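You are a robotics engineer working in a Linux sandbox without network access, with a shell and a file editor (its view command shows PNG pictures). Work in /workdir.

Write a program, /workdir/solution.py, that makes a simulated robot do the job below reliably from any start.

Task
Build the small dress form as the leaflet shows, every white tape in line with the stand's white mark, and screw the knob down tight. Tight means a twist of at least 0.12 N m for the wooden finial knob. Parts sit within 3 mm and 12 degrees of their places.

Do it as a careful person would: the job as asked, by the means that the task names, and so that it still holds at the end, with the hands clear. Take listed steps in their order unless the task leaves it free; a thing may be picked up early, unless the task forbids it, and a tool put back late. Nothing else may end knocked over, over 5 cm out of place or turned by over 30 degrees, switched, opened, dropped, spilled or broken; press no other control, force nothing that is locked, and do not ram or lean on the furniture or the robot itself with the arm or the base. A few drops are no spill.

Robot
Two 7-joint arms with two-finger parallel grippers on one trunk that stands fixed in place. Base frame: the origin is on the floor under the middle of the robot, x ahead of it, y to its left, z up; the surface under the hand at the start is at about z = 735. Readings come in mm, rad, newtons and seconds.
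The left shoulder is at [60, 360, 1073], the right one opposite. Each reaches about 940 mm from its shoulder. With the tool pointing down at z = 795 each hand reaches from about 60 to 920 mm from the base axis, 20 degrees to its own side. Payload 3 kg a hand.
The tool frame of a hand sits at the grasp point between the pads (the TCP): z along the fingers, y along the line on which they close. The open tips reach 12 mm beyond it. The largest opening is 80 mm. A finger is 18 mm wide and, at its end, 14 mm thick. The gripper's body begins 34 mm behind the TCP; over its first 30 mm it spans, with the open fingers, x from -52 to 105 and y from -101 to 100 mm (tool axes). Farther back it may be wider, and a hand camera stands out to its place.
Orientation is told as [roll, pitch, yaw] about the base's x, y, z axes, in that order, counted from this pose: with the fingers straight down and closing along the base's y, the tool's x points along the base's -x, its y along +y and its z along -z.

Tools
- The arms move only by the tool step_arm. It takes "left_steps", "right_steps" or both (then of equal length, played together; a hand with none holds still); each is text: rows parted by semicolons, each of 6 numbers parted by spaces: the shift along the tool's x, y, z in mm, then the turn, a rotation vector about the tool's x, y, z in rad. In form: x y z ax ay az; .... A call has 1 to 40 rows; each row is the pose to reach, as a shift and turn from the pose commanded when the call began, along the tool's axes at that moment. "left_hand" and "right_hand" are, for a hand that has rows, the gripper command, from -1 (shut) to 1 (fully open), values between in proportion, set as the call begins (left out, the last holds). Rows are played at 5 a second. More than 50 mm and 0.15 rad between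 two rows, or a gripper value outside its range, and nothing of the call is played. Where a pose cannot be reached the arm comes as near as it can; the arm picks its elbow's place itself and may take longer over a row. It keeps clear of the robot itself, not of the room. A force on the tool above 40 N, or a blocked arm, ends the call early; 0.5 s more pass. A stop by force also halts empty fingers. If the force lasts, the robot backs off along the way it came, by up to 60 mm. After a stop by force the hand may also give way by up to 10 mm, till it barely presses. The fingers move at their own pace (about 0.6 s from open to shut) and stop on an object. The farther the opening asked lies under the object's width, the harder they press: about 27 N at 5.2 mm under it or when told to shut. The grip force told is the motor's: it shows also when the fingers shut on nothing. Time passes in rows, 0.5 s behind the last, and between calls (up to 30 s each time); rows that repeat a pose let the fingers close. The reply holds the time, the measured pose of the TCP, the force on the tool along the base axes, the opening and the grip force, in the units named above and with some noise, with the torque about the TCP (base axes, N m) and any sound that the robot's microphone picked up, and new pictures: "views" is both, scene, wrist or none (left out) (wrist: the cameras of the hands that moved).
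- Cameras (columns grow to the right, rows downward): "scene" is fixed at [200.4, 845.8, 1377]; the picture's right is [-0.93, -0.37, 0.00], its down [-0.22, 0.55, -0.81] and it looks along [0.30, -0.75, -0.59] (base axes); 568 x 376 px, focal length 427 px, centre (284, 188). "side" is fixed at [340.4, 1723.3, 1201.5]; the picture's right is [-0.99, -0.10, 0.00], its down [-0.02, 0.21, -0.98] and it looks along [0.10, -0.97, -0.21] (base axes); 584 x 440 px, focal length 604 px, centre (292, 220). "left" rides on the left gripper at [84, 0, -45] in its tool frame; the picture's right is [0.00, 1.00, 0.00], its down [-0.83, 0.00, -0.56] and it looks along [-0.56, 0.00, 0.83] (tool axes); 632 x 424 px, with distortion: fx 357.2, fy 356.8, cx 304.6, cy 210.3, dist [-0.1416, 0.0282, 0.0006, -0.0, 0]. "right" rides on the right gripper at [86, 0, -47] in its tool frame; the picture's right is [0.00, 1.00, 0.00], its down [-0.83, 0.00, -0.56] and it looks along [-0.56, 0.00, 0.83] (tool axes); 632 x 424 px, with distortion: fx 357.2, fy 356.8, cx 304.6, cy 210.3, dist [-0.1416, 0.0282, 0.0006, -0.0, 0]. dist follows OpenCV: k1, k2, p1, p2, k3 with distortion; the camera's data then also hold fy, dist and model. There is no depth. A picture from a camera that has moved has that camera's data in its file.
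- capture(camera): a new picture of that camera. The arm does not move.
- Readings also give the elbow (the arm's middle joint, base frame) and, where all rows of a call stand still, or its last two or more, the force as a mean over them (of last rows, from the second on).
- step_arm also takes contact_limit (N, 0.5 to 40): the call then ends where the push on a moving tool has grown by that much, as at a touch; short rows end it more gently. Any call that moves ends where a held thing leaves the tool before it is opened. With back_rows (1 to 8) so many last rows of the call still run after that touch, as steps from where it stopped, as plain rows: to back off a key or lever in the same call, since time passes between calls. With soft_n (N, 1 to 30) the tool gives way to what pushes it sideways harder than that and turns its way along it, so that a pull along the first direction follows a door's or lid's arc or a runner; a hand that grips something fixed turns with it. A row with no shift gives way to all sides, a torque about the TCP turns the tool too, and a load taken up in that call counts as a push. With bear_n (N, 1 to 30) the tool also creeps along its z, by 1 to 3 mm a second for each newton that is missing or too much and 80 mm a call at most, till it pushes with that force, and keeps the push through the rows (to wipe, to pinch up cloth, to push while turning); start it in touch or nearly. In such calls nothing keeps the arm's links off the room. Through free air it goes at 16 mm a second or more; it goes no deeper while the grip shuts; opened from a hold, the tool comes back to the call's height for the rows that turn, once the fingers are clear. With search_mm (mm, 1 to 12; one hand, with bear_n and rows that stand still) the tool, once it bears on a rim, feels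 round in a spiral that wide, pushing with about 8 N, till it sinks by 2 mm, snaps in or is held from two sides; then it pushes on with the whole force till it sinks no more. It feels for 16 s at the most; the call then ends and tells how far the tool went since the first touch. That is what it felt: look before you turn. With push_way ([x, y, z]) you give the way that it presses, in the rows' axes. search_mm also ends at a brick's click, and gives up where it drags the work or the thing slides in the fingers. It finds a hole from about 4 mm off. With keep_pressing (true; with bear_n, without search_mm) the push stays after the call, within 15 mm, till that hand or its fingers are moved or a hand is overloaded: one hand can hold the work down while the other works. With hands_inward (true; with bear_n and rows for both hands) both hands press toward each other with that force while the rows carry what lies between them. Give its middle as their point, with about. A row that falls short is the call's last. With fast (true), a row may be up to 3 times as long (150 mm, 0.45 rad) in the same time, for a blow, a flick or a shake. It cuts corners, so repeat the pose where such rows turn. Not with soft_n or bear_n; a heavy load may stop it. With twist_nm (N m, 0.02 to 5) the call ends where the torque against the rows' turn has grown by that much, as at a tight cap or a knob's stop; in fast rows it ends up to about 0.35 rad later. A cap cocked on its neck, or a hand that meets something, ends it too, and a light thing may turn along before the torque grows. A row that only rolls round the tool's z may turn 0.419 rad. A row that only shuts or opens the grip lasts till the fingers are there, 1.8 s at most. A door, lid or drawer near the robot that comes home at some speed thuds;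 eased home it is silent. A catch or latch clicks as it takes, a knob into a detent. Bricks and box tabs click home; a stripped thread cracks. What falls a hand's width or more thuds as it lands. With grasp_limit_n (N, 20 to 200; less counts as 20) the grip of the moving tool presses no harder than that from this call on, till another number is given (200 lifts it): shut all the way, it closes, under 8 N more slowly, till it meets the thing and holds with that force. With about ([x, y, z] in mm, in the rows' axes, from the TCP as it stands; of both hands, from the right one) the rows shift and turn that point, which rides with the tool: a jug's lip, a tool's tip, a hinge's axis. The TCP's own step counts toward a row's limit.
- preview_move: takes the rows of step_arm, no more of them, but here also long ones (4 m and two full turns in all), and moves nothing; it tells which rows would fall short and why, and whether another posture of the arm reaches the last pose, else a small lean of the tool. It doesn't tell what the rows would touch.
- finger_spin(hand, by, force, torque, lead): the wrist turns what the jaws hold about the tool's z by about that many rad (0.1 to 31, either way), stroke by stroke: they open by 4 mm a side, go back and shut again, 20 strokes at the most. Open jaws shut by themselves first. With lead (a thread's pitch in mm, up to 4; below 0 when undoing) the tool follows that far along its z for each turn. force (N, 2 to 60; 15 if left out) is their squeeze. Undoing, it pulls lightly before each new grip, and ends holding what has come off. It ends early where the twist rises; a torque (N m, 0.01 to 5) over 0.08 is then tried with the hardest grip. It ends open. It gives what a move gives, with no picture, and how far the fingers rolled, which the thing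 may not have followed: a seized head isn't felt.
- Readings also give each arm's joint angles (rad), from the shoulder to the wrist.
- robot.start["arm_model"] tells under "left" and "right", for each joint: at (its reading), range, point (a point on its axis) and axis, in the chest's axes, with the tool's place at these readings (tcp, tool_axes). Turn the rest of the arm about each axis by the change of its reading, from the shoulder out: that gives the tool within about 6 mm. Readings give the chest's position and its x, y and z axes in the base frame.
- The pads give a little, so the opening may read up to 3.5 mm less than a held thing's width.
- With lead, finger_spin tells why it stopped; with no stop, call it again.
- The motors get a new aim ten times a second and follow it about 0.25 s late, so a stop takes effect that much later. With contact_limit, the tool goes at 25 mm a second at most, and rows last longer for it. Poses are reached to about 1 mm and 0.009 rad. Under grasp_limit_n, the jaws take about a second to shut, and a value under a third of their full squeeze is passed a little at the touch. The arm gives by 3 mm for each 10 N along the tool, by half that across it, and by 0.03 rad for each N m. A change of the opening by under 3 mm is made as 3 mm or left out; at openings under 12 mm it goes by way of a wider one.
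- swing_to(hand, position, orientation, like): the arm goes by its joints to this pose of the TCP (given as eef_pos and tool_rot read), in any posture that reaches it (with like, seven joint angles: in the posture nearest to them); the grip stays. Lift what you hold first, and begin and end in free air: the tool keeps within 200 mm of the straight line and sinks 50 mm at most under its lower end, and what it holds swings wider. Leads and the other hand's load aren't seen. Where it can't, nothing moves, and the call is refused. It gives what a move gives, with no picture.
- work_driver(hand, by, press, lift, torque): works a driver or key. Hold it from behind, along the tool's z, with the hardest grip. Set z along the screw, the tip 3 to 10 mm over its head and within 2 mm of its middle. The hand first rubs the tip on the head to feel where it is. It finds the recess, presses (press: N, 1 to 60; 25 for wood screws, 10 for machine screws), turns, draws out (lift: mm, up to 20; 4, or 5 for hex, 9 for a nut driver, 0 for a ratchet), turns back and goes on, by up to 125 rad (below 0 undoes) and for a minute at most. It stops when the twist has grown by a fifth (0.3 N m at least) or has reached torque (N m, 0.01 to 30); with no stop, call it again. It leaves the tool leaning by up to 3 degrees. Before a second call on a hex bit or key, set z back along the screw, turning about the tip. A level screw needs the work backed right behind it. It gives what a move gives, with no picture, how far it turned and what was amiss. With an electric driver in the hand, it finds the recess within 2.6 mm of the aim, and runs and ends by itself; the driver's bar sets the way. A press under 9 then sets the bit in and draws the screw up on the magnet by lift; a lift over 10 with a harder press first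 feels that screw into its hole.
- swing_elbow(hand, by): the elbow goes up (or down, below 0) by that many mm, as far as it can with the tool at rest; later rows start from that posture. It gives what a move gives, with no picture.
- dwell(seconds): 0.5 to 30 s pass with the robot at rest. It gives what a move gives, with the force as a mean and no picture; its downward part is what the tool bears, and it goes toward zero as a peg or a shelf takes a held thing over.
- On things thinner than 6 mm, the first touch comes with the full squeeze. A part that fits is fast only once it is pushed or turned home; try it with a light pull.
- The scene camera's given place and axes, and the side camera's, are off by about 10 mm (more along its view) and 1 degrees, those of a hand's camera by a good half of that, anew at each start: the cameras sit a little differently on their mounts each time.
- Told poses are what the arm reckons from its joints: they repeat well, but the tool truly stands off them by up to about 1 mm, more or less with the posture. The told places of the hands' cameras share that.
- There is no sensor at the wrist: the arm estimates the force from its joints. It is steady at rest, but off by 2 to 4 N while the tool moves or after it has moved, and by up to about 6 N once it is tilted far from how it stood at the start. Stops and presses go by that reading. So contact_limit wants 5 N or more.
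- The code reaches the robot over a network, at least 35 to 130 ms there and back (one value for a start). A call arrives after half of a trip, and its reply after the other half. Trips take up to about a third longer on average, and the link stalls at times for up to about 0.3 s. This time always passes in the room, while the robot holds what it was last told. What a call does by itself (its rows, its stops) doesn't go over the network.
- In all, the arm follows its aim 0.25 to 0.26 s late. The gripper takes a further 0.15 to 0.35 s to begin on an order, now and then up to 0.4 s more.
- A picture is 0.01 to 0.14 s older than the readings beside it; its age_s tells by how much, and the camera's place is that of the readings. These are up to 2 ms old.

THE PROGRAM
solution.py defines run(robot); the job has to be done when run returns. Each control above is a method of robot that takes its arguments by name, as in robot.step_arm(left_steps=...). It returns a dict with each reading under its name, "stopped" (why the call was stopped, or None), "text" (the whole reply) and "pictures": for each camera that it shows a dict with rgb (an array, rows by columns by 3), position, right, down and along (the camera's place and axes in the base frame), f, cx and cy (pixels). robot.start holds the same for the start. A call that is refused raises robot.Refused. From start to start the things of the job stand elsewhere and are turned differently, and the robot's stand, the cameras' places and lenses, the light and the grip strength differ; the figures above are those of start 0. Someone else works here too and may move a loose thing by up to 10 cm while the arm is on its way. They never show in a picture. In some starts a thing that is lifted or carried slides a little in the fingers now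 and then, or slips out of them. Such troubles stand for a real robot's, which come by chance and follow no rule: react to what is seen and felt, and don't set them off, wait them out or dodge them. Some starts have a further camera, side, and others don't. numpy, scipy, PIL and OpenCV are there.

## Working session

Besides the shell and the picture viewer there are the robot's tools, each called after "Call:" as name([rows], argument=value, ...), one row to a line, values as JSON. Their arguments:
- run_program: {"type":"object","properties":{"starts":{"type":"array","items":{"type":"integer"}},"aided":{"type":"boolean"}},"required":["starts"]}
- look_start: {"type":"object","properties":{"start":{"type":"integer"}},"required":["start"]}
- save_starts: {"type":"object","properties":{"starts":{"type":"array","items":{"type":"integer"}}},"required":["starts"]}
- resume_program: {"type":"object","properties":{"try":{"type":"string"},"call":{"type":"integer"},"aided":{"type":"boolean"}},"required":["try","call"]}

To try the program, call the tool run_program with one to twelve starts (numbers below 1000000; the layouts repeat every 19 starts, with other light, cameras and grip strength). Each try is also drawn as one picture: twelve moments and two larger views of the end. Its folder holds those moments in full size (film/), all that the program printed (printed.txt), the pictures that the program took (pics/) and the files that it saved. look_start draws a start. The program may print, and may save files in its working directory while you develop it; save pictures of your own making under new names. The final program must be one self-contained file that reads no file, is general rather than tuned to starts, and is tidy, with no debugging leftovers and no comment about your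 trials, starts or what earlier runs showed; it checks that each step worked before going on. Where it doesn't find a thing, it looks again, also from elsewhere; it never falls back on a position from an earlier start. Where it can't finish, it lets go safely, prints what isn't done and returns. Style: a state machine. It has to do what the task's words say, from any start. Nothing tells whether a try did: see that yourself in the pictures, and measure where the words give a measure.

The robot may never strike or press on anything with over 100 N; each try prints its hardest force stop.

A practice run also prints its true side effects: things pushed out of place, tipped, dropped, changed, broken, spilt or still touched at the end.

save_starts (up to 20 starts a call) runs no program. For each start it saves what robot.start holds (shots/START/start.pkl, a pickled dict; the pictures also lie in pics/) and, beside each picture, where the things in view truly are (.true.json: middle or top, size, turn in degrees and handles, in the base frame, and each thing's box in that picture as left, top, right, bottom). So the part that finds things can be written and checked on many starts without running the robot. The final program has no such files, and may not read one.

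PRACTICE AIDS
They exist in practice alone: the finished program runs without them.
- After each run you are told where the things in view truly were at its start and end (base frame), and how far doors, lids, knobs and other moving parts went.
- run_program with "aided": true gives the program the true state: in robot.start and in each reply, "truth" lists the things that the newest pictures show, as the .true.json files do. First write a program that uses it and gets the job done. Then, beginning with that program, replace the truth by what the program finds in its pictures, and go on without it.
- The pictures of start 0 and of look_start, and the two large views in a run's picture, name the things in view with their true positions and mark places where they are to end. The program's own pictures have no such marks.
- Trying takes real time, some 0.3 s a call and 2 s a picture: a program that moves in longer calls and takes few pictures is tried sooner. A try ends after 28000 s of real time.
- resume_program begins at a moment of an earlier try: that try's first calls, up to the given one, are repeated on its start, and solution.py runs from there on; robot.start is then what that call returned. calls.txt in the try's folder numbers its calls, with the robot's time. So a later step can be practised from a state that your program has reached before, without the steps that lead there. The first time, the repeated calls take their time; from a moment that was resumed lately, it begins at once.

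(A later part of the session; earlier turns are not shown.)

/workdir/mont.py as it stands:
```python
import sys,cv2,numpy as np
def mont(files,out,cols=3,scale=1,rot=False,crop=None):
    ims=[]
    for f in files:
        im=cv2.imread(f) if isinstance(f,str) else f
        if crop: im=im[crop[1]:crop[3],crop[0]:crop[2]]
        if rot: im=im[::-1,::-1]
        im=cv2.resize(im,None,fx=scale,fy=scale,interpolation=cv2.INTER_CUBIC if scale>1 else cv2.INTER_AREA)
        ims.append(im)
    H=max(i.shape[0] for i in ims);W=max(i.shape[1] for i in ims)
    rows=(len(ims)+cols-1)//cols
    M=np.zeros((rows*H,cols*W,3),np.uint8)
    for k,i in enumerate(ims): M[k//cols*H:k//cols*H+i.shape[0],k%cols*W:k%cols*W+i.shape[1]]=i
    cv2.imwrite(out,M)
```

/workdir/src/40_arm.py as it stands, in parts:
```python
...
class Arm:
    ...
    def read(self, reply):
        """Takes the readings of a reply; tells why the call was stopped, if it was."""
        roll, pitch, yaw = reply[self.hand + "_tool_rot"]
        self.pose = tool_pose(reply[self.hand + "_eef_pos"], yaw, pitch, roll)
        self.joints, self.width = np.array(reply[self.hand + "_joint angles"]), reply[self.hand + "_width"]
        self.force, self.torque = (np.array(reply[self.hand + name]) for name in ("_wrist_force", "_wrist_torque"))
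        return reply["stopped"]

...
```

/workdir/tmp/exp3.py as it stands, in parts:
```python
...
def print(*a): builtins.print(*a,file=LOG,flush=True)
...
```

```bash
cd /workdir; cut -c1-230 runs/013_start0/log.txt | head -120
```

```text
  0    0    0 LOOK_ROUND
 22   37   22 CALIBRATE
 37   61   46 left [-2.4 -6.5 -16.3 -17.4 -5.8 18.9]
 51   90   69 right [0.2 -1.4 -1.9 2.4 -7.2 -1.9]
 51   90   70 TAKE_STOCK
 51   90   73 stand stand [505.6 7.3 749.5] yaw 111 tilt 0 s0.78 ERR [-0.4 -0.7] -0.7 T0
 51   90   73 seat column [0.0 0.1 1.0 -0.1 0.0 -0.1] merit 0.00 k051_column.jpg
 51   90   89   pink slice [624.9 -180.4 752.0] yaw -137 tilt 0 s0.84 ERR [-1.1 -1.4 0.0] -0.0 T0
 51   90   89   purple slice [537.4 -357.4 751.0] yaw 50 tilt 0 s0.88 ERR [-1.6 -1.4 -0.0] 0.5 T0
 51   90   89   knob [448.1 -111.4 756.4] yaw -27 tilt 0 s0.82 ERR [-0.9 -1.4 0.4]  T0
 51   90   89   blue slice [514.7 455.4 750.9] yaw 132 tilt 0 s0.93 ERR [0.7 0.4 -0.1] 0.0 T0
 51   90   89   green slice [566.8 321.8 750.9] yaw 98 tilt 0 s0.86 ERR [0.8 0.8 -0.1] -1.1 T0
 51   90   89   yellow slice [347.6 -326.1 751.0] yaw 65 tilt 0 s0.89 ERR [-1.4 -1.1 -0.0] -0.5 T0
 51   90   89   teal slice [353.1 -81.2 750.9] yaw -142 tilt 0 s0.81 ERR [1.1 -0.2 -0.1] 1.0 T0
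 51   90   89   neck cap [486.7 162.3 745.8] yaw 14 tilt 5 s0.00 ERR [-0.3 0.3 -0.2]  T0
 51   90   89   neck [504.9 118.0 749.0] yaw -1 tilt 0 s0.75 ERR [0.9 -0.0 -0.0]  T0
 51   90   89   red slice [360.4 321.3 750.9] yaw -137 tilt 0 s0.90 ERR [-0.6 -1.7 -0.1] 0.4 T0
 51   90   89   column [304.5 66.4 760.9] yaw -5 tilt 0 s0.80 ERR [0.5 0.4 -0.1]  T0
 51   90   89   orange slice [487.2 230.7 750.8] yaw 10 tilt 0 s0.82 ERR [0.2 -0.3 -0.2] 1.0 T0
 51   90   90 PLAN_NEXT
 51   90   97 plan right yellow slice False 60.30 [347.6 -326.1 754.5 -0.0 28.0 65.5]
 51   90   97 APPROACH
 54  124  109 seen yellow slice [347.6 -324.9 751.0] yaw 66 tilt 0 s0.99 ERR [-1.4 0.1 0.0] 0.2 T0 merit 0.99 k054_yellowslice.jpg
 56  127  111 GRASP
 57  127  111 between 0.98 [0.0 -0.0 -0.3 0.2 -0.4 -0.2] k057_yellowslice.jpg
 58  130  114 width 37.20 [-1.2 0.2 0.0]
 59  132  117 SET_ASIDE
 60  132  117 held yellow slice [346.2 -325.5 1054.5] yaw 66 tilt 0 s0.92 ERR [-0.8 -0.5 0.5] 0.3 T0 slid [0.6 0.3 -0.2 0.0 0.2 0.2] 37.20 k060_yellowslice.jpg
 63  140  124    ! step_arm stopped in row 12 (right hand): the force on the tool changed by as much as was asked; the commanded pose now lies on the row's line, as far along as the tool got []
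 66  144  127 seen yellow slice [488.6 -239.1 751.0] yaw 30 tilt 0 s1.00 ERR [-1.4 -1.1 0.0] -0.2 T0 merit 1.00 k066_yellowslice.jpg
 67  147  129 PLAN_NEXT
 67  147  132 plan right column True 46.00 [304.5 66.4 771.9 0.0 -0.0 24.7]
 67  147  132 APPROACH
 70  155  136 seen column [303.1 65.1 761.0] yaw -14 tilt 0 s0.89 ERR [-0.9 -0.9 0.0]  T0 merit 0.89 k070_column.jpg
 72  159  137 GRASP
 73  159  138 between 0.95 [-0.5 0.2 -0.0 0.1 0.4 0.6] k073_column.jpg
 74  162  142 width 33.10 [-2.9 -0.9 1.4]
 75  164  144 ALIGN
 78  167  150 held column [505.7 7.9 1035.9] yaw 50 tilt 0 s0.89 ERR [-0.3 0.9 -1.1]  T1 slid [-0.7 0.1 1.0 -0.1 0.5 0.0] 33.10 k078_column.jpg
 78  167  150 stand stand [505.0 7.0 749.5] yaw 111 tilt 0 s0.86 ERR [-1.0 -1.0] -0.8 T0 mark 0.56 k078_stand.jpg
 78  167  150 miss [-0.8 -0.9 -18.9 0.3 -0.3 -0.5]
 79  169  151 THREAD
 80  171  154 thread False [-0.1 0.8 -1.0 -0.0 -0.2 -0.0] [-4.1 -0.9 -1.7]
 81  171  154 held column [505.1 7.3 996.2] yaw 49 tilt 0 s0.88 ERR [-0.9 0.3 -0.8]  T1 slid [0.5 -0.2 -0.2 -0.0 0.1 0.0] 33.10 k081_column.jpg
 82  173  156    ! step_arm None ['heard: thud']
 83  174  157 INSPECT
 86  179  161 seat column [-0.4 0.1 0.5 0.2 -0.2 0.4] merit 0.80 k086_column.jpg
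 86  179  161 PLAN_NEXT
 86  179  161 plan right purple slice True 67.20 [541.3 -352.8 754.5 -0.0 0.0 49.5]
 86  179  161 APPROACH
 89  183  164 seen purple slice [537.4 -356.4 751.0] yaw 49 tilt 0 s0.89 ERR [-1.6 -0.4 -0.0] 0.2 T0 merit 0.89 k089_purpleslice.jpg
 91  186  166 GRASP
 92  186  167 between 0.69 [-0.6 -0.1 -0.2 0.1 0.2 -0.9] k092_purpleslice.jpg
 93  190  170 width 44.80 [-1.9 -1.7 -0.5]
 94  192  173 ALIGN
 97  195  180 held purple slice [502.1 7.1 1027.9] yaw 110 tilt 0 s0.85 ERR [-0.9 0.1 -0.1] 0.5 T0 slid [-1.1 1.6 -0.3 0.2 0.2 0.7] 44.50 k097_purpleslice.jpg
 97  195  180 stand stand [504.8 7.1 749.5] yaw 111 tilt 0 s0.87 ERR [-1.2 -0.9] -0.6 T0 mark 0.59 k097_stand.jpg
 97  195  180 miss [1.0 -0.7 -20.9 0.2 0.4 0.9]
 98  197  181 THREAD
 99  199  186 thread False [0.1 -0.3 -0.5 0.1 0.2 0.0] [-3.5 0.0 -0.8]
100  199  187 held purple slice [504.5 3.2 987.9] yaw 111 tilt 5 s0.72 ERR [0.5 -2.8 0.9] 0.1 T1 slid [4.1 -0.2 -1.5 0.2 5.2 0.3] 44.50 k100_purpleslice.jpg
100  199  187 RECOVER
102  202  190 LOOK_ROUND
121  231  234 TAKE_STOCK
121  231  236 stand stand [505.7 7.4 749.7] yaw 111 tilt 0 s0.81 ERR [-0.3 -0.6] -0.7 T0
121  231  243   knob [448.1 -111.3 756.5] yaw -21 tilt 0 s0.88 ERR [-0.9 -1.3 0.5]  T0
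121  231  243   pink slice [624.8 -180.1 752.0] yaw -137 tilt 0 s0.91 ERR [-1.2 -1.1 0.0] -0.2 T0
121  231  243   neck [504.8 117.9 748.9] yaw 3 tilt 0 s0.86 ERR [0.8 -0.1 -0.1]  T0
121  231  243   green slice [566.8 321.7 750.9] yaw 98 tilt 0 s0.90 ERR [0.8 0.7 -0.1] -1.2 T0
121  231  243   blue slice [514.5 455.5 751.0] yaw 132 tilt 0 s0.99 ERR [0.5 0.5 -0.0] -0.1 T0
121  231  243   yellow slice [488.9 -239.0 751.0] yaw 30 tilt 0 s0.85 ERR [-1.1 -1.0 -0.0] -0.2 T0
121  231  243   neck cap [486.9 162.5 746.5] yaw 5 tilt 0 s0.91 ERR [-0.1 0.5 0.5]  T0
121  231  243   teal slice [351.5 -82.4 751.0] yaw -142 tilt 0 s0.92 ERR [-0.5 -1.4 -0.0] 0.5 T0
121  231  243   orange slice [487.0 230.5 750.0] yaw 10 tilt 4 s0.94 ERR [0.0 -0.5 -1.0] 0.7 T0
121  231  243   red slice [361.3 322.3 750.9] yaw -137 tilt 0 s0.95 ERR [0.3 -0.7 -0.1] -0.1 T0
121  231  243 ALIGN
124  244  259 held purple slice [503.2 9.9 1025.8] yaw 111 tilt 5 s0.82 ERR [-0.8 -0.1 -0.2] -0.4 T5 slid [-4.1 -0.1 1.4 0.3 -5.1 0.3] 44.10 k124_purpleslice.jpg
124  244  259 stand stand [504.7 6.1 749.7] yaw 112 tilt 0 s0.78 ERR [-1.3 -1.9] 0.1 T0 mark 0.60 k124_stand.jpg
124  244  259 miss [-0.4 -4.2 -19.2 -4.7 -2.0 1.5]
126  245  262 held purple slice [503.3 4.9 1012.3] yaw 112 tilt 1 s0.82 ERR [-0.7 -0.1 -0.7] -0.1 T1 slid [-0.0 -0.2 0.5 0.2 -0.3 0.2] 44.10 k126_purpleslice.jpg
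126  245  262 stand stand [504.8 6.6 749.7] yaw 111 tilt 0 s0.86 ERR [-1.2 -1.4] -0.7 T0 mark 0.59 k126_stand.jpg
126  245  262 miss [-0.1 1.1 -5.4 -0.5 0.5 -0.5]
127  246  264 THREAD
128  249  267 thread False [0.3 0.4 -0.4 -0.0 0.1 0.0] [-1.7 -0.5 -1.2]
129  249  268 held purple slice [503.7 5.7 987.0] yaw 112 tilt 1 s0.71 ERR [-1.3 -0.3 -0.0] -0.4 T1 slid [0.9 -0.1 -0.4 0.1 1.3 -0.2] 44.10 k129_purpleslice.jpg
130  251  271    ! step_arm None ['heard: thud']
131  252  272 INSPECT
133  255  275 seat purple slice [-0.1 -0.4 0.1 0.1 0.0 0.3] merit 0.88 k133_purpleslice.jpg
133  255  275 PLAN_NEXT
133  255  277 plan left blue slice True 66.20 [518.6 451.0 754.5 0.0 -0.0 -48.1]
133  255  277 APPROACH
136  261  282 seen blue slice [514.8 455.1 751.0] yaw 132 tilt 0 s0.93 ERR [0.8 0.1 0.0] 0.3 T0 merit 0.93 k136_blueslice.jpg
138  264  285 GRASP
139  264  286 between 0.86 [0.4 0.5 -0.4 -0.3 0.5 -0.2] k139_blueslice.jpg
140  267  289 width 42.60 [1.1 -0.1 2.5]
141  269  292 ALIGN
144  273  298 held blue slice [503.4 6.1 1026.8] yaw 111 tilt 1 s0.94 ERR [0.4 0.1 -0.2] 0.1 T1 slid [-0.5 -0.4 -0.5 -0.1 -0.4 0.1] 42.60 k144_blueslice.jpg
144  273  298 stand stand [506.5 7.7 749.7] yaw 112 tilt 0 s0.79 ERR [0.5 -0.3] -0.0 T0 mark 0.72 k144_stand.jpg
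144  273  298 miss [1.7 1.1 -19.9 0.7 0.2 0.8]
145  275  299 THREAD
146  277  302 thread False [-0.2 0.3 0.3 0.2 0.2 0.1] [0.8 -0.8 2.2]
147  277  303 held blue slice [505.3 7.5 987.6] yaw 112 tilt 0 s0.87 ERR [1.3 0.5 0.6] -0.0 T0 slid [-0.2 0.4 -0.3 0.0 -0.1 0.1] 42.60 k147_blueslice.jpg
148  279  305    ! step_arm None ['heard: thud']
149  280  306 INSPECT
151  283  309 seat blue slice [-0.2 0.3 1.7 -0.1 -0.1 1.8] merit 0.65 k151_blueslice.jpg
151  283  309 PLAN_NEXT
151  283  309 plan right teal slice True 60.80 [346.7 -86.0 754.5 0.0 -0.0 -142.5]
151  283  309 APPROACH
154  290  314 seen teal slice [351.1 -82.6 751.0] yaw -142 tilt 0 s0.84 ERR [-0.9 -1.6 0.0] 0.6 T0 merit 0.84 k154_tealslice.jpg
156  293  316 GRASP
157  293  317 between 0.76 [0.0 -0.3 -0.4 -0.3 0.2 0.3] k157_tealslice.jpg
158  297  320 width 37.20 [-2.7 -1.5 0.8]
159  299  323 ALIGN
162  304  329 held teal slice [505.3 5.7 1028.4] yaw 112 tilt 1 s0.89 ERR [-0.7 -0.3 -0.6] -0.0 T0 slid [1.1 0.7 -0.8 0.2 -0.9 -0.1] 37.20 k162_tealslice.jpg
162  304  329 stand stand [504.8 6.7 749.7] yaw 111 tilt 0 s0.83 ERR [-1.2 -1.3] -0.9 T0 mark 0.58 k162_stand.jpg
162  304  329 miss [-1.5 0.6 -21.5 -0.9 -0.2 -0.9]
163  305  331 THREAD
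164  307  334 thread False [0.3 0.6 0.2 0.0 0.1 0.1] [-3.9 -1.0 1.8]
165  307  335 held teal slice [503.8 7.3 987.3] yaw 111 tilt 1 s0.76 ERR [-1.2 0.3 0.3] 0.5 T1 slid [-0.7 -0.1 -0.1 0.1 -1.0 -0.3] 36.90 k165_tealslice.jpg
166  309  338    ! step_arm None ['heard: thud']
```

View /workdir/runs/013_start0/film.png

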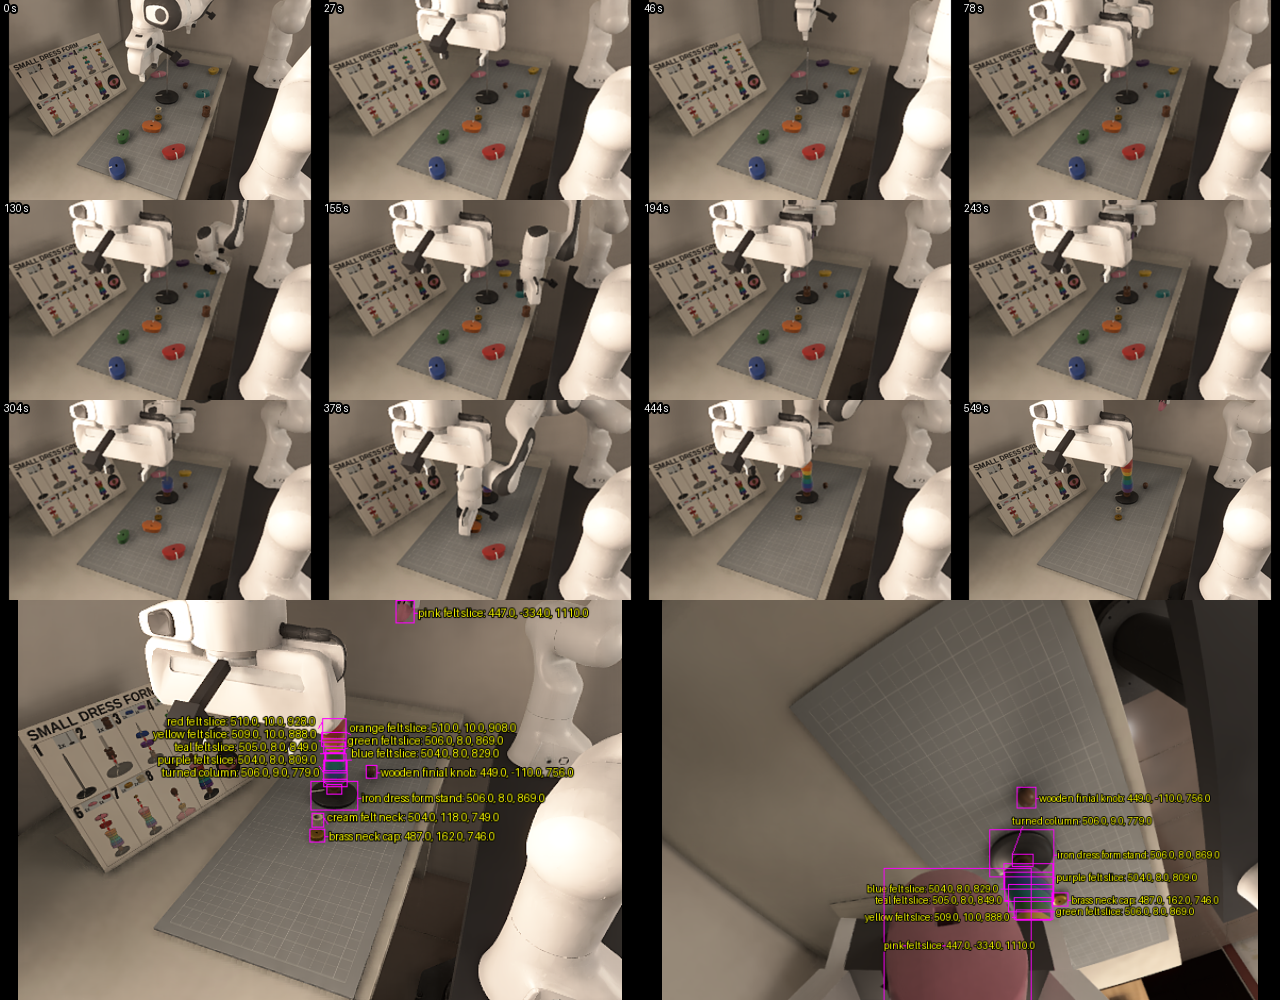

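```bash
cd /workdir; grep -n "held\|thread\|seat \|search\|  ! \|plan " runs/013_start0/log.txt | tail -52 | cut -c1-210 | cut -d: -f2-; python - <<'E'
import re
t=open('/workdir/runs/013_start0/texts.txt').read()
for b in re.split(r'\n(?=\d+ (?:step_arm|capture|swing_to))',t):
    n=int(b.split()[0])
    if (n>=268 and n<=290 or n<=22) and 'right_steps' in b.split('\n')[0] or 'swing' in b[:20] and n>260:
        print(n,b.split()[1],*[re.search(k+r': (\[.*?\])',b).group(1) for k in('right_eef_pos','right_tool_rot','right_joint angles','right_elbow')])
E
python -c "
from mont import mont; import glob
mont([glob.glob('runs/013_start0/k%03d_*.jpg'%n)[0] for n in (100,129)]+sorted(glob.glob('runs/013_start0/k*redslice.jpg'))[3:4]+sorted(glob.glob('runs/013_start0/k*pinkslice.jpg'))[1:4],'tmp/m.png',cols=3,scale=.5)"
```

```text
147  277  303 held blue slice [505.3 7.5 987.6] yaw 112 tilt 0 s0.87 ERR [1.3 0.5 0.6] -0.0 T0 slid [-0.2 0.4 -0.3 0.0 -0.1 0.1] 42.60 k147_blueslice.jpg
148  279  305    ! step_arm None ['heard: thud']
151  283  309 seat blue slice [-0.2 0.3 1.7 -0.1 -0.1 1.8] merit 0.65 k151_blueslice.jpg
151  283  309 plan right teal slice True 60.80 [346.7 -86.0 754.5 0.0 -0.0 -142.5]
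162  304  329 held teal slice [505.3 5.7 1028.4] yaw 112 tilt 1 s0.89 ERR [-0.7 -0.3 -0.6] -0.0 T0 slid [1.1 0.7 -0.8 0.2 -0.9 -0.1] 37.20 k162_tealslice.jpg
164  307  334 thread False [0.3 0.6 0.2 0.0 0.1 0.1] [-3.9 -1.0 1.8]
165  307  335 held teal slice [503.8 7.3 987.3] yaw 111 tilt 1 s0.76 ERR [-1.2 0.3 0.3] 0.5 T1 slid [-0.7 -0.1 -0.1 0.1 -1.0 -0.3] 36.90 k165_tealslice.jpg
166  309  338    ! step_arm None ['heard: thud']
170  315  343 seat teal slice [-0.2 -0.2 -0.2 0.1 -0.1 -0.7] merit 0.75 k170_tealslice.jpg
170  315  343 plan left green slice True 53.80 [567.6 315.8 754.4 0.0 0.0 -82.2]
181  331  363 held green slice [505.4 8.1 1028.1] yaw 111 tilt 1 s0.79 ERR [1.4 0.1 0.1] 2.9 T4 slid [1.5 0.3 -1.1 -0.1 1.1 0.4] 32.70 k181_greenslice.jpg
183  335  367 thread False [0.6 -0.4 -0.1 -0.0 0.1 0.3] [1.3 0.8 3.6]
184  335  368 held green slice [507.2 7.4 986.9] yaw 112 tilt 0 s0.71 ERR [1.2 0.4 0.9] 2.0 T3 slid [0.2 -0.3 -0.1 -0.1 0.1 0.2] 32.70 k184_greenslice.jpg
185  337  372    ! step_arm None ['heard: thud']
188  342  375 seat green slice [-0.2 0.0 -1.1 -0.2 -0.0 -0.0] merit 0.80 k188_greenslice.jpg
188  342  376 plan right yellow slice True 60.30 [494.1 -236.0 754.5 -0.0 -0.0 29.8]
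199  358  395 held yellow slice [508.9 9.7 1026.9] yaw 112 tilt 1 s0.87 ERR [-1.1 -0.3 -0.1] -1.1 T1 slid [-1.2 0.3 0.8 0.3 -0.1 0.3] 36.50 k199_yellowslice.jpg
201  362  400 thread False [-0.1 -0.7 0.2 0.1 0.0 0.2] [-2.1 -0.1 1.8]
202  362  401 held yellow slice [507.6 7.5 987.3] yaw 112 tilt 0 s0.86 ERR [-1.4 -0.5 0.3] -0.1 T1 slid [-0.0 -0.3 -0.1 0.2 0.1 -0.5] 36.50 k202_yellowslice.jpg
203  364  404    ! step_arm None ['heard: thud']
206  368  408 seat yellow slice [0.0 -0.1 0.3 0.0 -0.0 0.3] merit 0.83 k206_yellowslice.jpg
206  368  409 plan right orange slice True 65.10 [493.0 231.8 753.3 -3.9 1.4 9.6]
217  388  434 held orange slice [508.3 9.4 1026.6] yaw 111 tilt 1 s0.87 ERR [-0.7 0.4 -0.4] -1.1 T1 slid [-1.3 0.4 0.6 0.1 -0.6 0.5] 42.60 k217_orangeslice.jpg
219  393  440    ! step_arm stopped in row 9 (right hand): the force on the tool changed by as much as was asked; the commanded pose now lies on the row's line, as far along as the tool got []
219  393  440 thread True [-0.0 -0.1 -0.1 -0.3 0.0 0.1] [-0.8 1.0 1.6]
220  393  441 held orange slice [508.9 8.8 986.6] yaw 111 tilt 0 s0.82 ERR [-1.1 -0.2 -0.4] -1.7 T1 slid [-0.1 -0.1 0.3 0.0 -0.6 -0.0] 42.60 k220_orangeslice.jpg
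225  401  450 seat orange slice [0.3 -0.0 -0.3 0.1 0.4 -1.1] merit 0.78 k225_orangeslice.jpg
225  401  451 plan right red slice True 65.10 [356.9 318.2 754.4 -0.0 14.0 -137.1]
236  422  470 held red slice [508.3 7.4 1027.3] yaw 112 tilt 1 s0.84 ERR [-0.7 -0.6 0.3] -0.0 T1 slid [0.9 0.7 0.0 0.1 -0.3 -0.8] 41.40 k236_redslice.jpg
238  425  474    ! step_arm stopped in row 5 (right hand): the force on the tool changed by as much as was asked; the commanded pose now lies on the row's line, as far along as the tool got []
238  425  474 thread True [-0.4 -0.3 15.7 -0.2 -0.2 -0.2] [-1.2 -0.4 0.0]
239  444  524 search [3.3 -5.6 -4.4 -0.1 0.1 -0.1] [-4.2 2.5 4.4]
240  444  525 held red slice [512.4 3.0 980.8] yaw 112 tilt 0 s0.71 ERR [-1.6 0.0 -1.2] 0.4 T1 slid [-0.9 -0.3 1.6 0.0 -0.3 -0.8] 39.90 k240_redslice.jpg
264  485  587 held red slice [510.1 9.5 1029.2] yaw 112 tilt 0 s0.91 ERR [-0.9 -0.5 0.2] 0.6 T2 slid [1.0 0.2 -1.2 -0.0 -0.1 -0.2] 40.30 k264_redslice.jpg
266  489  592 thread False [-0.4 -0.5 0.2 -0.2 -0.2 -0.1] [-3.4 0.2 0.9]
267  489  592 held red slice [508.8 8.5 987.5] yaw 112 tilt 1 s0.77 ERR [-1.2 -1.5 0.5] 0.7 T1 slid [-0.0 -0.2 -0.3 -0.0 0.3 -0.2] 40.30 k267_redslice.jpg
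271  495  599 seat red slice [0.3 0.3 0.2 -0.3 -0.4 -0.0] merit 0.87 k271_redslice.jpg
271  495  600 plan right pink slice True 58.20 [629.3 -176.0 754.5 0.0 0.0 43.0]
282  514  623 held pink slice [503.5 9.2 1034.2] yaw 111 tilt 3 s0.75 ERR [-1.5 3.2 6.2] -0.7 T4 slid [3.7 -1.2 -6.1 -0.1 3.1 -0.0] 34.20 k282_pinkslice.jpg
284  516  626 held pink slice [505.0 11.9 1017.8] yaw 112 tilt 5 s0.80 ERR [-3.0 7.9 9.8] 0.2 T4 slid [4.7 0.1 -4.1 0.0 4.7 -0.4] 33.80 k284_pinkslice.jpg
286  517  631 held pink slice [507.3 5.9 1015.8] yaw 112 tilt 2 s0.71 ERR [-1.7 5.9 7.8] 1.6 T3 slid [-2.9 0.3 1.7 0.0 1.7 -0.4] 33.80 k286_pinkslice.jpg
288  520  639    ! step_arm stopped in row 4 (right hand): the force on the tool changed by as much as was asked; the commanded pose now lies on the row's line, as far along as the tool got []
288  520  639 thread True [0.3 -0.7 21.2 -0.3 0.1 -0.2] [-2.1 -0.8 -0.5]
289  527  661    ! step_arm stopped in row 5 (right hand): it sank and bears again, or is held from two sides; the commanded pose is now the measured one []
289  527  661 search [6.6 -16.6 -3.6 2.6 1.5 -0.2] [-2.7 -2.9 1.6]
290  527  662 held pink slice [516.6 -20.1 990.9] yaw 111 tilt 1 s0.58 ERR [-1.4 0.9 16.9] 12.6 T55 slid [-13.1 0.1 -4.4 -0.0 -3.3 -0.3] 33.40 k290_pinkslice.jpg
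293  533  672    ! step_arm stopped in row 17 (right hand): the arm was blocked (forearm on something outside); the commanded pose is now the measured one []
295  536  675    ! step_arm stopped in row 2 (right hand): the arm was blocked (forearm on something outside); the commanded pose is now the measured one []
297  539  678    ! step_arm stopped in row 2 (right hand): the arm was blocked (forearm on something outside); the commanded pose is now the measured one []
299  541  680    ! step_arm stopped in row 3 (right hand): the arm was blocked (forearm on something outside); the commanded pose is now the measured one []
301  546  686    ! step_arm stopped in row 2 (right hand): the arm was blocked (forearm on something outside); the commanded pose is now the measured one []
303  548  688    ! step_arm stopped in row 3 (right hand): the arm was blocked (forearm on something outside); the commanded pose is now the measured one []
3 step_arm [473.3, -240.9, 1060.1] [0.0, 0.0, 0.002] [0.152, -0.344, 0.124, 2.463, 0.047, 1.021, 0.241] [29.0, -354.0, 1398.1]
4 step_arm [430.2, -400.1, 1139.9] [-0.002, 0.0, 1.574] [0.293, -0.627, -0.332, 2.456, -0.199, 1.292, -1.497] [-48.9, -421.1, 1374.9]
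14 step_arm [479.6, -90.1, 1129.1] [-0.005, 0.424, -0.002] [0.295, 0.056, 0.201, 1.813, 0.183, 1.651, 0.476] [149.8, -316.0, 1383.8]
16 step_arm [658.7, -90.2, 1129.5] [0.002, 0.414, -0.005] [0.288, 0.723, 0.159, 0.819, 0.072, 1.981, 0.449] [315.0, -271.0, 1256.1]
18 step_arm [658.8, -328.7, 1130.6] [-0.167, 0.417, 0.0] [0.077, 0.457, 0.035, 1.239, -0.143, 1.874, 0.063] [272.9, -341.0, 1320.0]
20 step_arm [478.8, -328.9, 1131.2] [-0.178, 0.419, 0.003] [0.084, -0.143, 0.051, 2.037, -0.119, 1.684, 0.103] [95.8, -353.1, 1398.0]
22 step_arm [429.8, -400.1, 1140.1] [0.005, 0.0, 1.574] [0.286, -0.623, -0.325, 2.452, -0.194, 1.297, -1.501] [-48.1, -418.9, 1375.1]
268 step_arm [506.3, 15.4, 992.0] [0.005, 0.26, 1.921] [0.836, 0.248, -0.077, 1.943, -0.248, 1.075, -1.028] [170.1, -247.9, 1359.0]
269 step_arm [506.6, 16.3, 1060.3] [0.01, 0.257, 1.923] [0.829, 0.182, -0.063, 1.85, -0.232, 1.232, -1.065] [156.9, -262.1, 1369.0]
271 step_arm [429.4, -415.2, 1139.8] [-0.003, 0.0, 1.574] [0.435, -0.67, -0.475, 2.449, -0.298, 1.314, -1.447] [-50.1, -452.9, 1366.0]
272 step_arm [630.4, -176.4, 1059.3] [0.002, 0.004, 0.751] [0.56, 0.171, -0.264, 1.887, 0.051, 1.093, -0.473] [182.9, -307.9, 1371.0]
273 step_arm [629.9, -176.5, 814.0] [0.0, 0.0, 0.75] [0.529, 0.559, -0.213, 2.023, 0.206, 0.579, -0.578] [273.0, -256.0, 1297.9]
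275 step_arm [629.3, -175.4, 787.4] [0.0, -0.002, 0.75] [0.515, 0.616, -0.194, 2.011, 0.222, 0.532, -0.586] [284.0, -251.2, 1284.0]
276 step_arm [630.0, -176.1, 754.3] [0.0, -0.002, 0.752] [0.494, 0.693, -0.169, 1.984, 0.236, 0.482, -0.599] [299.0, -246.9, 1263.9]
278 step_arm [630.1, -176.5, 755.1] [0.0, -0.003, 0.75] [0.492, 0.691, -0.168, 1.986, 0.237, 0.48, -0.599] [299.1, -247.9, 1265.0]
279 step_arm [629.3, -175.7, 1059.7] [0.0, -0.003, 0.75] [0.579, 0.166, -0.283, 1.894, 0.054, 1.086, -0.475] [182.0, -308.1, 1371.9]
280 step_arm [507.3, 1.6, 1058.9] [0.0, -0.01, -1.19] [0.846, 0.096, -0.169, 1.981, 0.007, 1.068, 1.866] [144.0, -286.1, 1379.8]
281 step_arm [507.4, 0.7, 1030.5] [0.0, -0.011, -1.204] [0.841, 0.122, -0.166, 2.023, 0.012, 0.998, 1.874] [150.1, -279.9, 1377.0]
283 step_arm [510.4, -0.5, 1010.8] [0.002, -0.058, -1.195] [0.848, 0.155, -0.166, 2.03, -0.035, 0.974, 1.899] [156.0, -272.3, 1373.1]
285 step_arm [511.2, -3.9, 1011.1] [0.0, -0.133, -1.213] [0.866, 0.168, -0.171, 2.011, -0.113, 1.014, 1.97] [157.0, -268.2, 1371.1]
287 step_arm [509.9, -1.6, 1009.4] [0.005, -0.171, -1.234] [0.88, 0.178, -0.173, 1.998, -0.152, 1.031, 2.026] [157.8, -263.9, 1370.0]
288 step_arm [509.9, -3.0, 1004.9] [-0.002, -0.176, -1.234] [0.946, 0.187, -0.243, 2.002, -0.14, 1.028, 2.018] [156.2, -260.1, 1369.0]
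289 step_arm [516.2, -18.9, 980.1] [-0.008, -0.12, -1.234] [0.904, 0.197, -0.243, 2.059, -0.08, 0.939, 1.948] [162.1, -262.0, 1367.0]
```

View /workdir/tmp/m.png

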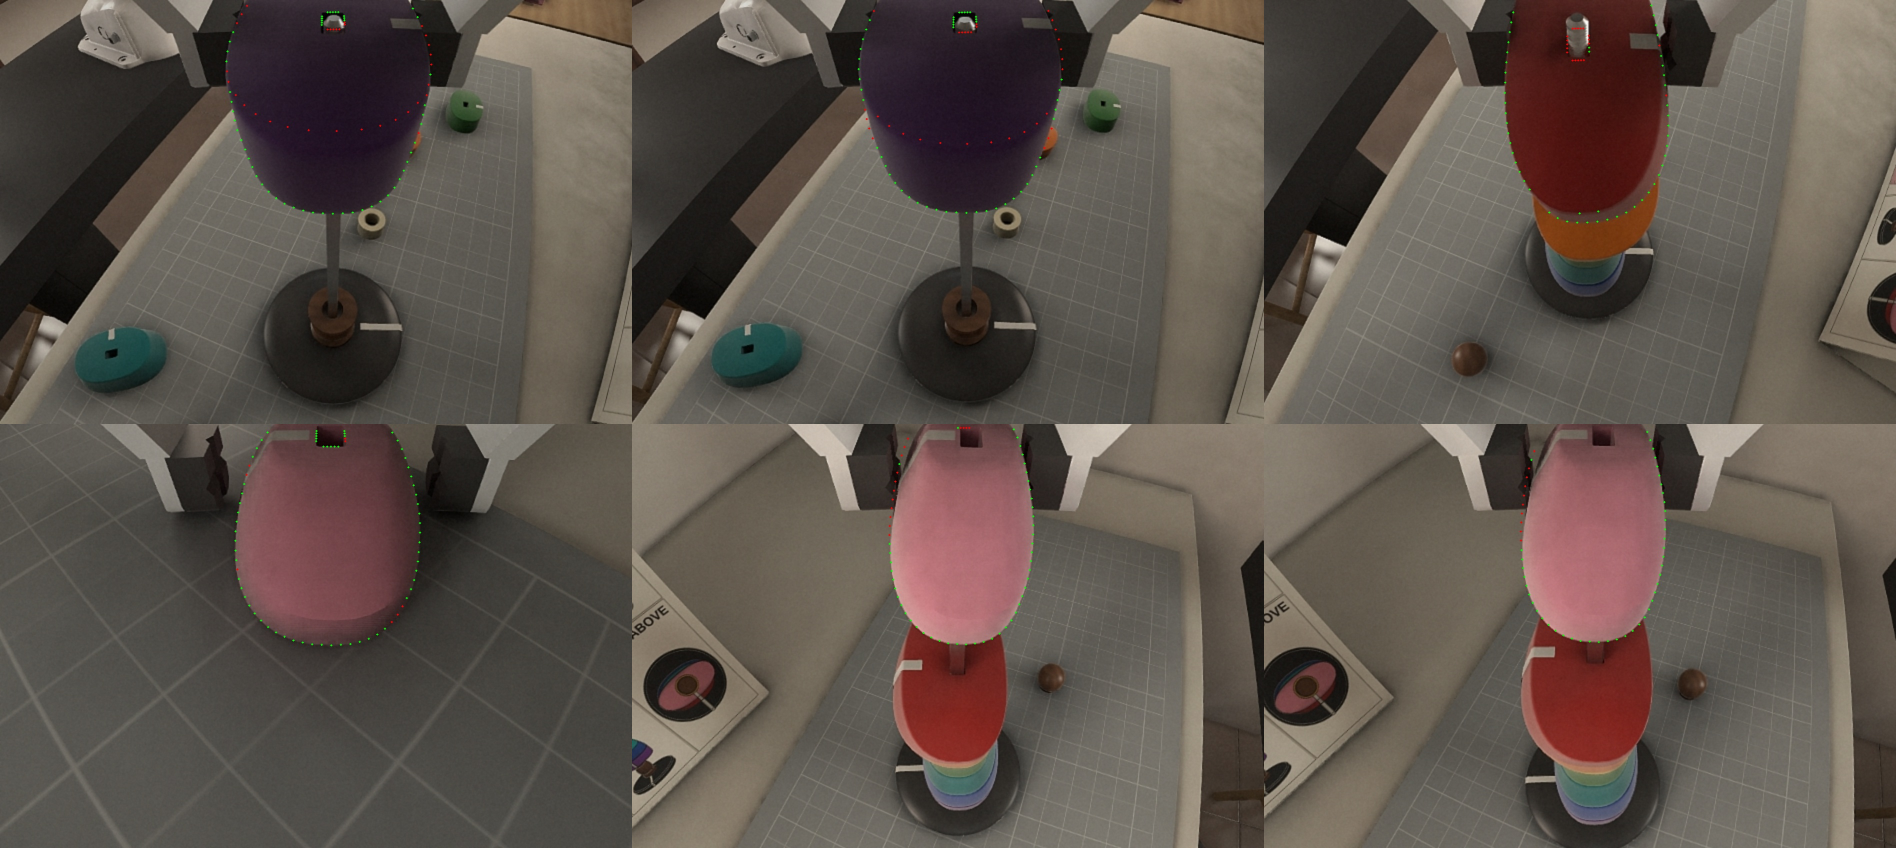

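```bash
cd /workdir; cat > tmp/calls.py <<'E'
import re,sys
t=open(f'/workdir/runs/{sys.argv[1]}/texts.txt').read(); h=sys.argv[2]; a,z=map(int,sys.argv[3:5])
for b in re.split(r'\n(?=\d+ (?:step_arm|capture|swing_to|finger_spin|dwell|preview_move))',t):
    n=int(b.split()[0])
    if a<=n<=z and 'capture' not in b[:14]:
        g=lambda k:(re.search(h+k+r': (\[.*?\]|[-\d.]+)',b) or [0,'-'])[1]
        print(b.split('\n')[0][:130],'\n    ',*[g(k) for k in('_eef_pos','_tool_rot','_joint angles','_elbow','_wrist_force','_width')],[l for l in b.split('\n') if 'stopped' in l or 'short' in l])
E
python tmp/calls.py 013_start0 right 289 297
```

```text
289 step_arm {'right_steps': '5 rows, last  0.00000 0.00000 0.00000 0.00000 0.00000 0.00000', 'bear_n': 5, 'search_mm': 4}  
     [516.2, -18.9, 980.1] [-0.008, -0.12, -1.234] [0.904, 0.197, -0.243, 2.059, -0.08, 0.939, 1.948] [162.1, -262.0, 1367.0] [-2.7, -2.9, 1.6] 33.4 ['stopped in row 5 (right hand): it sank and bears again, or is held from two sides; the commanded pose is now the measured one']
291 step_arm {'left_steps': '3 rows, last  0.00000 0.00000 0.00000 0.00000 0.00000 0.00000', 'left_hand': 1.0}  
     [516.2, -18.7, 980.3] [-0.006, -0.12, -1.234] [0.906, 0.195, -0.243, 2.059, -0.08, 0.939, 1.948] [162.1, -262.0, 1367.0] [-2.9, -2.5, 1.2] 33.4 []
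292 step_arm {'right_steps': '2 rows, last  -9.56501 -0.63460 -79.32287 0.00000 0.00000 0.00000'}  
     [516.4, -18.6, 1060.5] [-0.008, -0.12, -1.234] [0.902, 0.103, -0.236, 1.962, -0.096, 1.127, 1.946] [145.0, -284.2, 1379.0] [-3.3, -1.1, -1.0] 33.4 []
293 step_arm {'right_steps': '22 rows, last  -352.60930 -212.83593 -35.85694 -0.17014 0.01740 -2.80067'}  
     [458.5, -284.3, 1112.8] [-0.004, -0.044, 0.641] [0.881, -0.607, -0.606, 2.452, -0.349, 1.187, -0.155] [17.1, -486.0, 1371.0] [-2.5, 0.3, -0.1] 33.4 ['stopped in row 17 (right hand): the arm was blocked (forearm on something outside); the commanded pose is now the measured one']
294 step_arm {'left_steps': '3 rows, last  0.00000 0.00000 0.00000 0.00000 0.00000 0.00000', 'left_hand': 1.0}  
     [458.4, -284.1, 1112.8] [-0.003, -0.042, 0.651] [0.883, -0.607, -0.607, 2.452, -0.349, 1.187, -0.164] [17.1, -486.0, 1371.0] [-2.9, -0.7, 0.9] 33.4 []
295 step_arm {'right_steps': '9 rows, last  99.70677 -87.83865 -31.26518 -0.02416 0.03892 -0.92973'}  
     [456.9, -287.5, 1111.7] [-0.006, -0.038, 0.686] [0.836, -0.599, -0.574, 2.457, -0.328, 1.183, -0.225] [11.8, -479.7, 1372.9] [-3.1, -0.6, 0.8] 33.4 ['stopped in row 2 (right hand): the arm was blocked (forearm on something outside); the commanded pose is now the measured one']
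296 step_arm {'left_steps': '3 rows, last  0.00000 0.00000 0.00000 0.00000 0.00000 0.00000', 'left_hand': 1.0}  
     [456.9, -287.6, 1111.7] [-0.006, -0.038, 0.686] [0.836, -0.599, -0.574, 2.457, -0.328, 1.185, -0.225] [11.8, -479.7, 1372.9] [-3.0, -0.7, 0.4] 33.4 []
297 step_arm {'right_steps': '8 rows, last  100.43088 -81.80935 -31.64837 -0.02241 0.03283 -0.88480'}  
     [453.8, -298.5, 1113.4] [-0.007, -0.035, 0.77] [0.782, -0.604, -0.548, 2.464, -0.314, 1.192, -0.344] [4.2, -476.0, 1373.0] [-2.8, 0.2, -0.2] 33.4 ['stopped in row 2 (right hand): the arm was blocked (forearm on something outside); the commanded pose is now the measured one']
```

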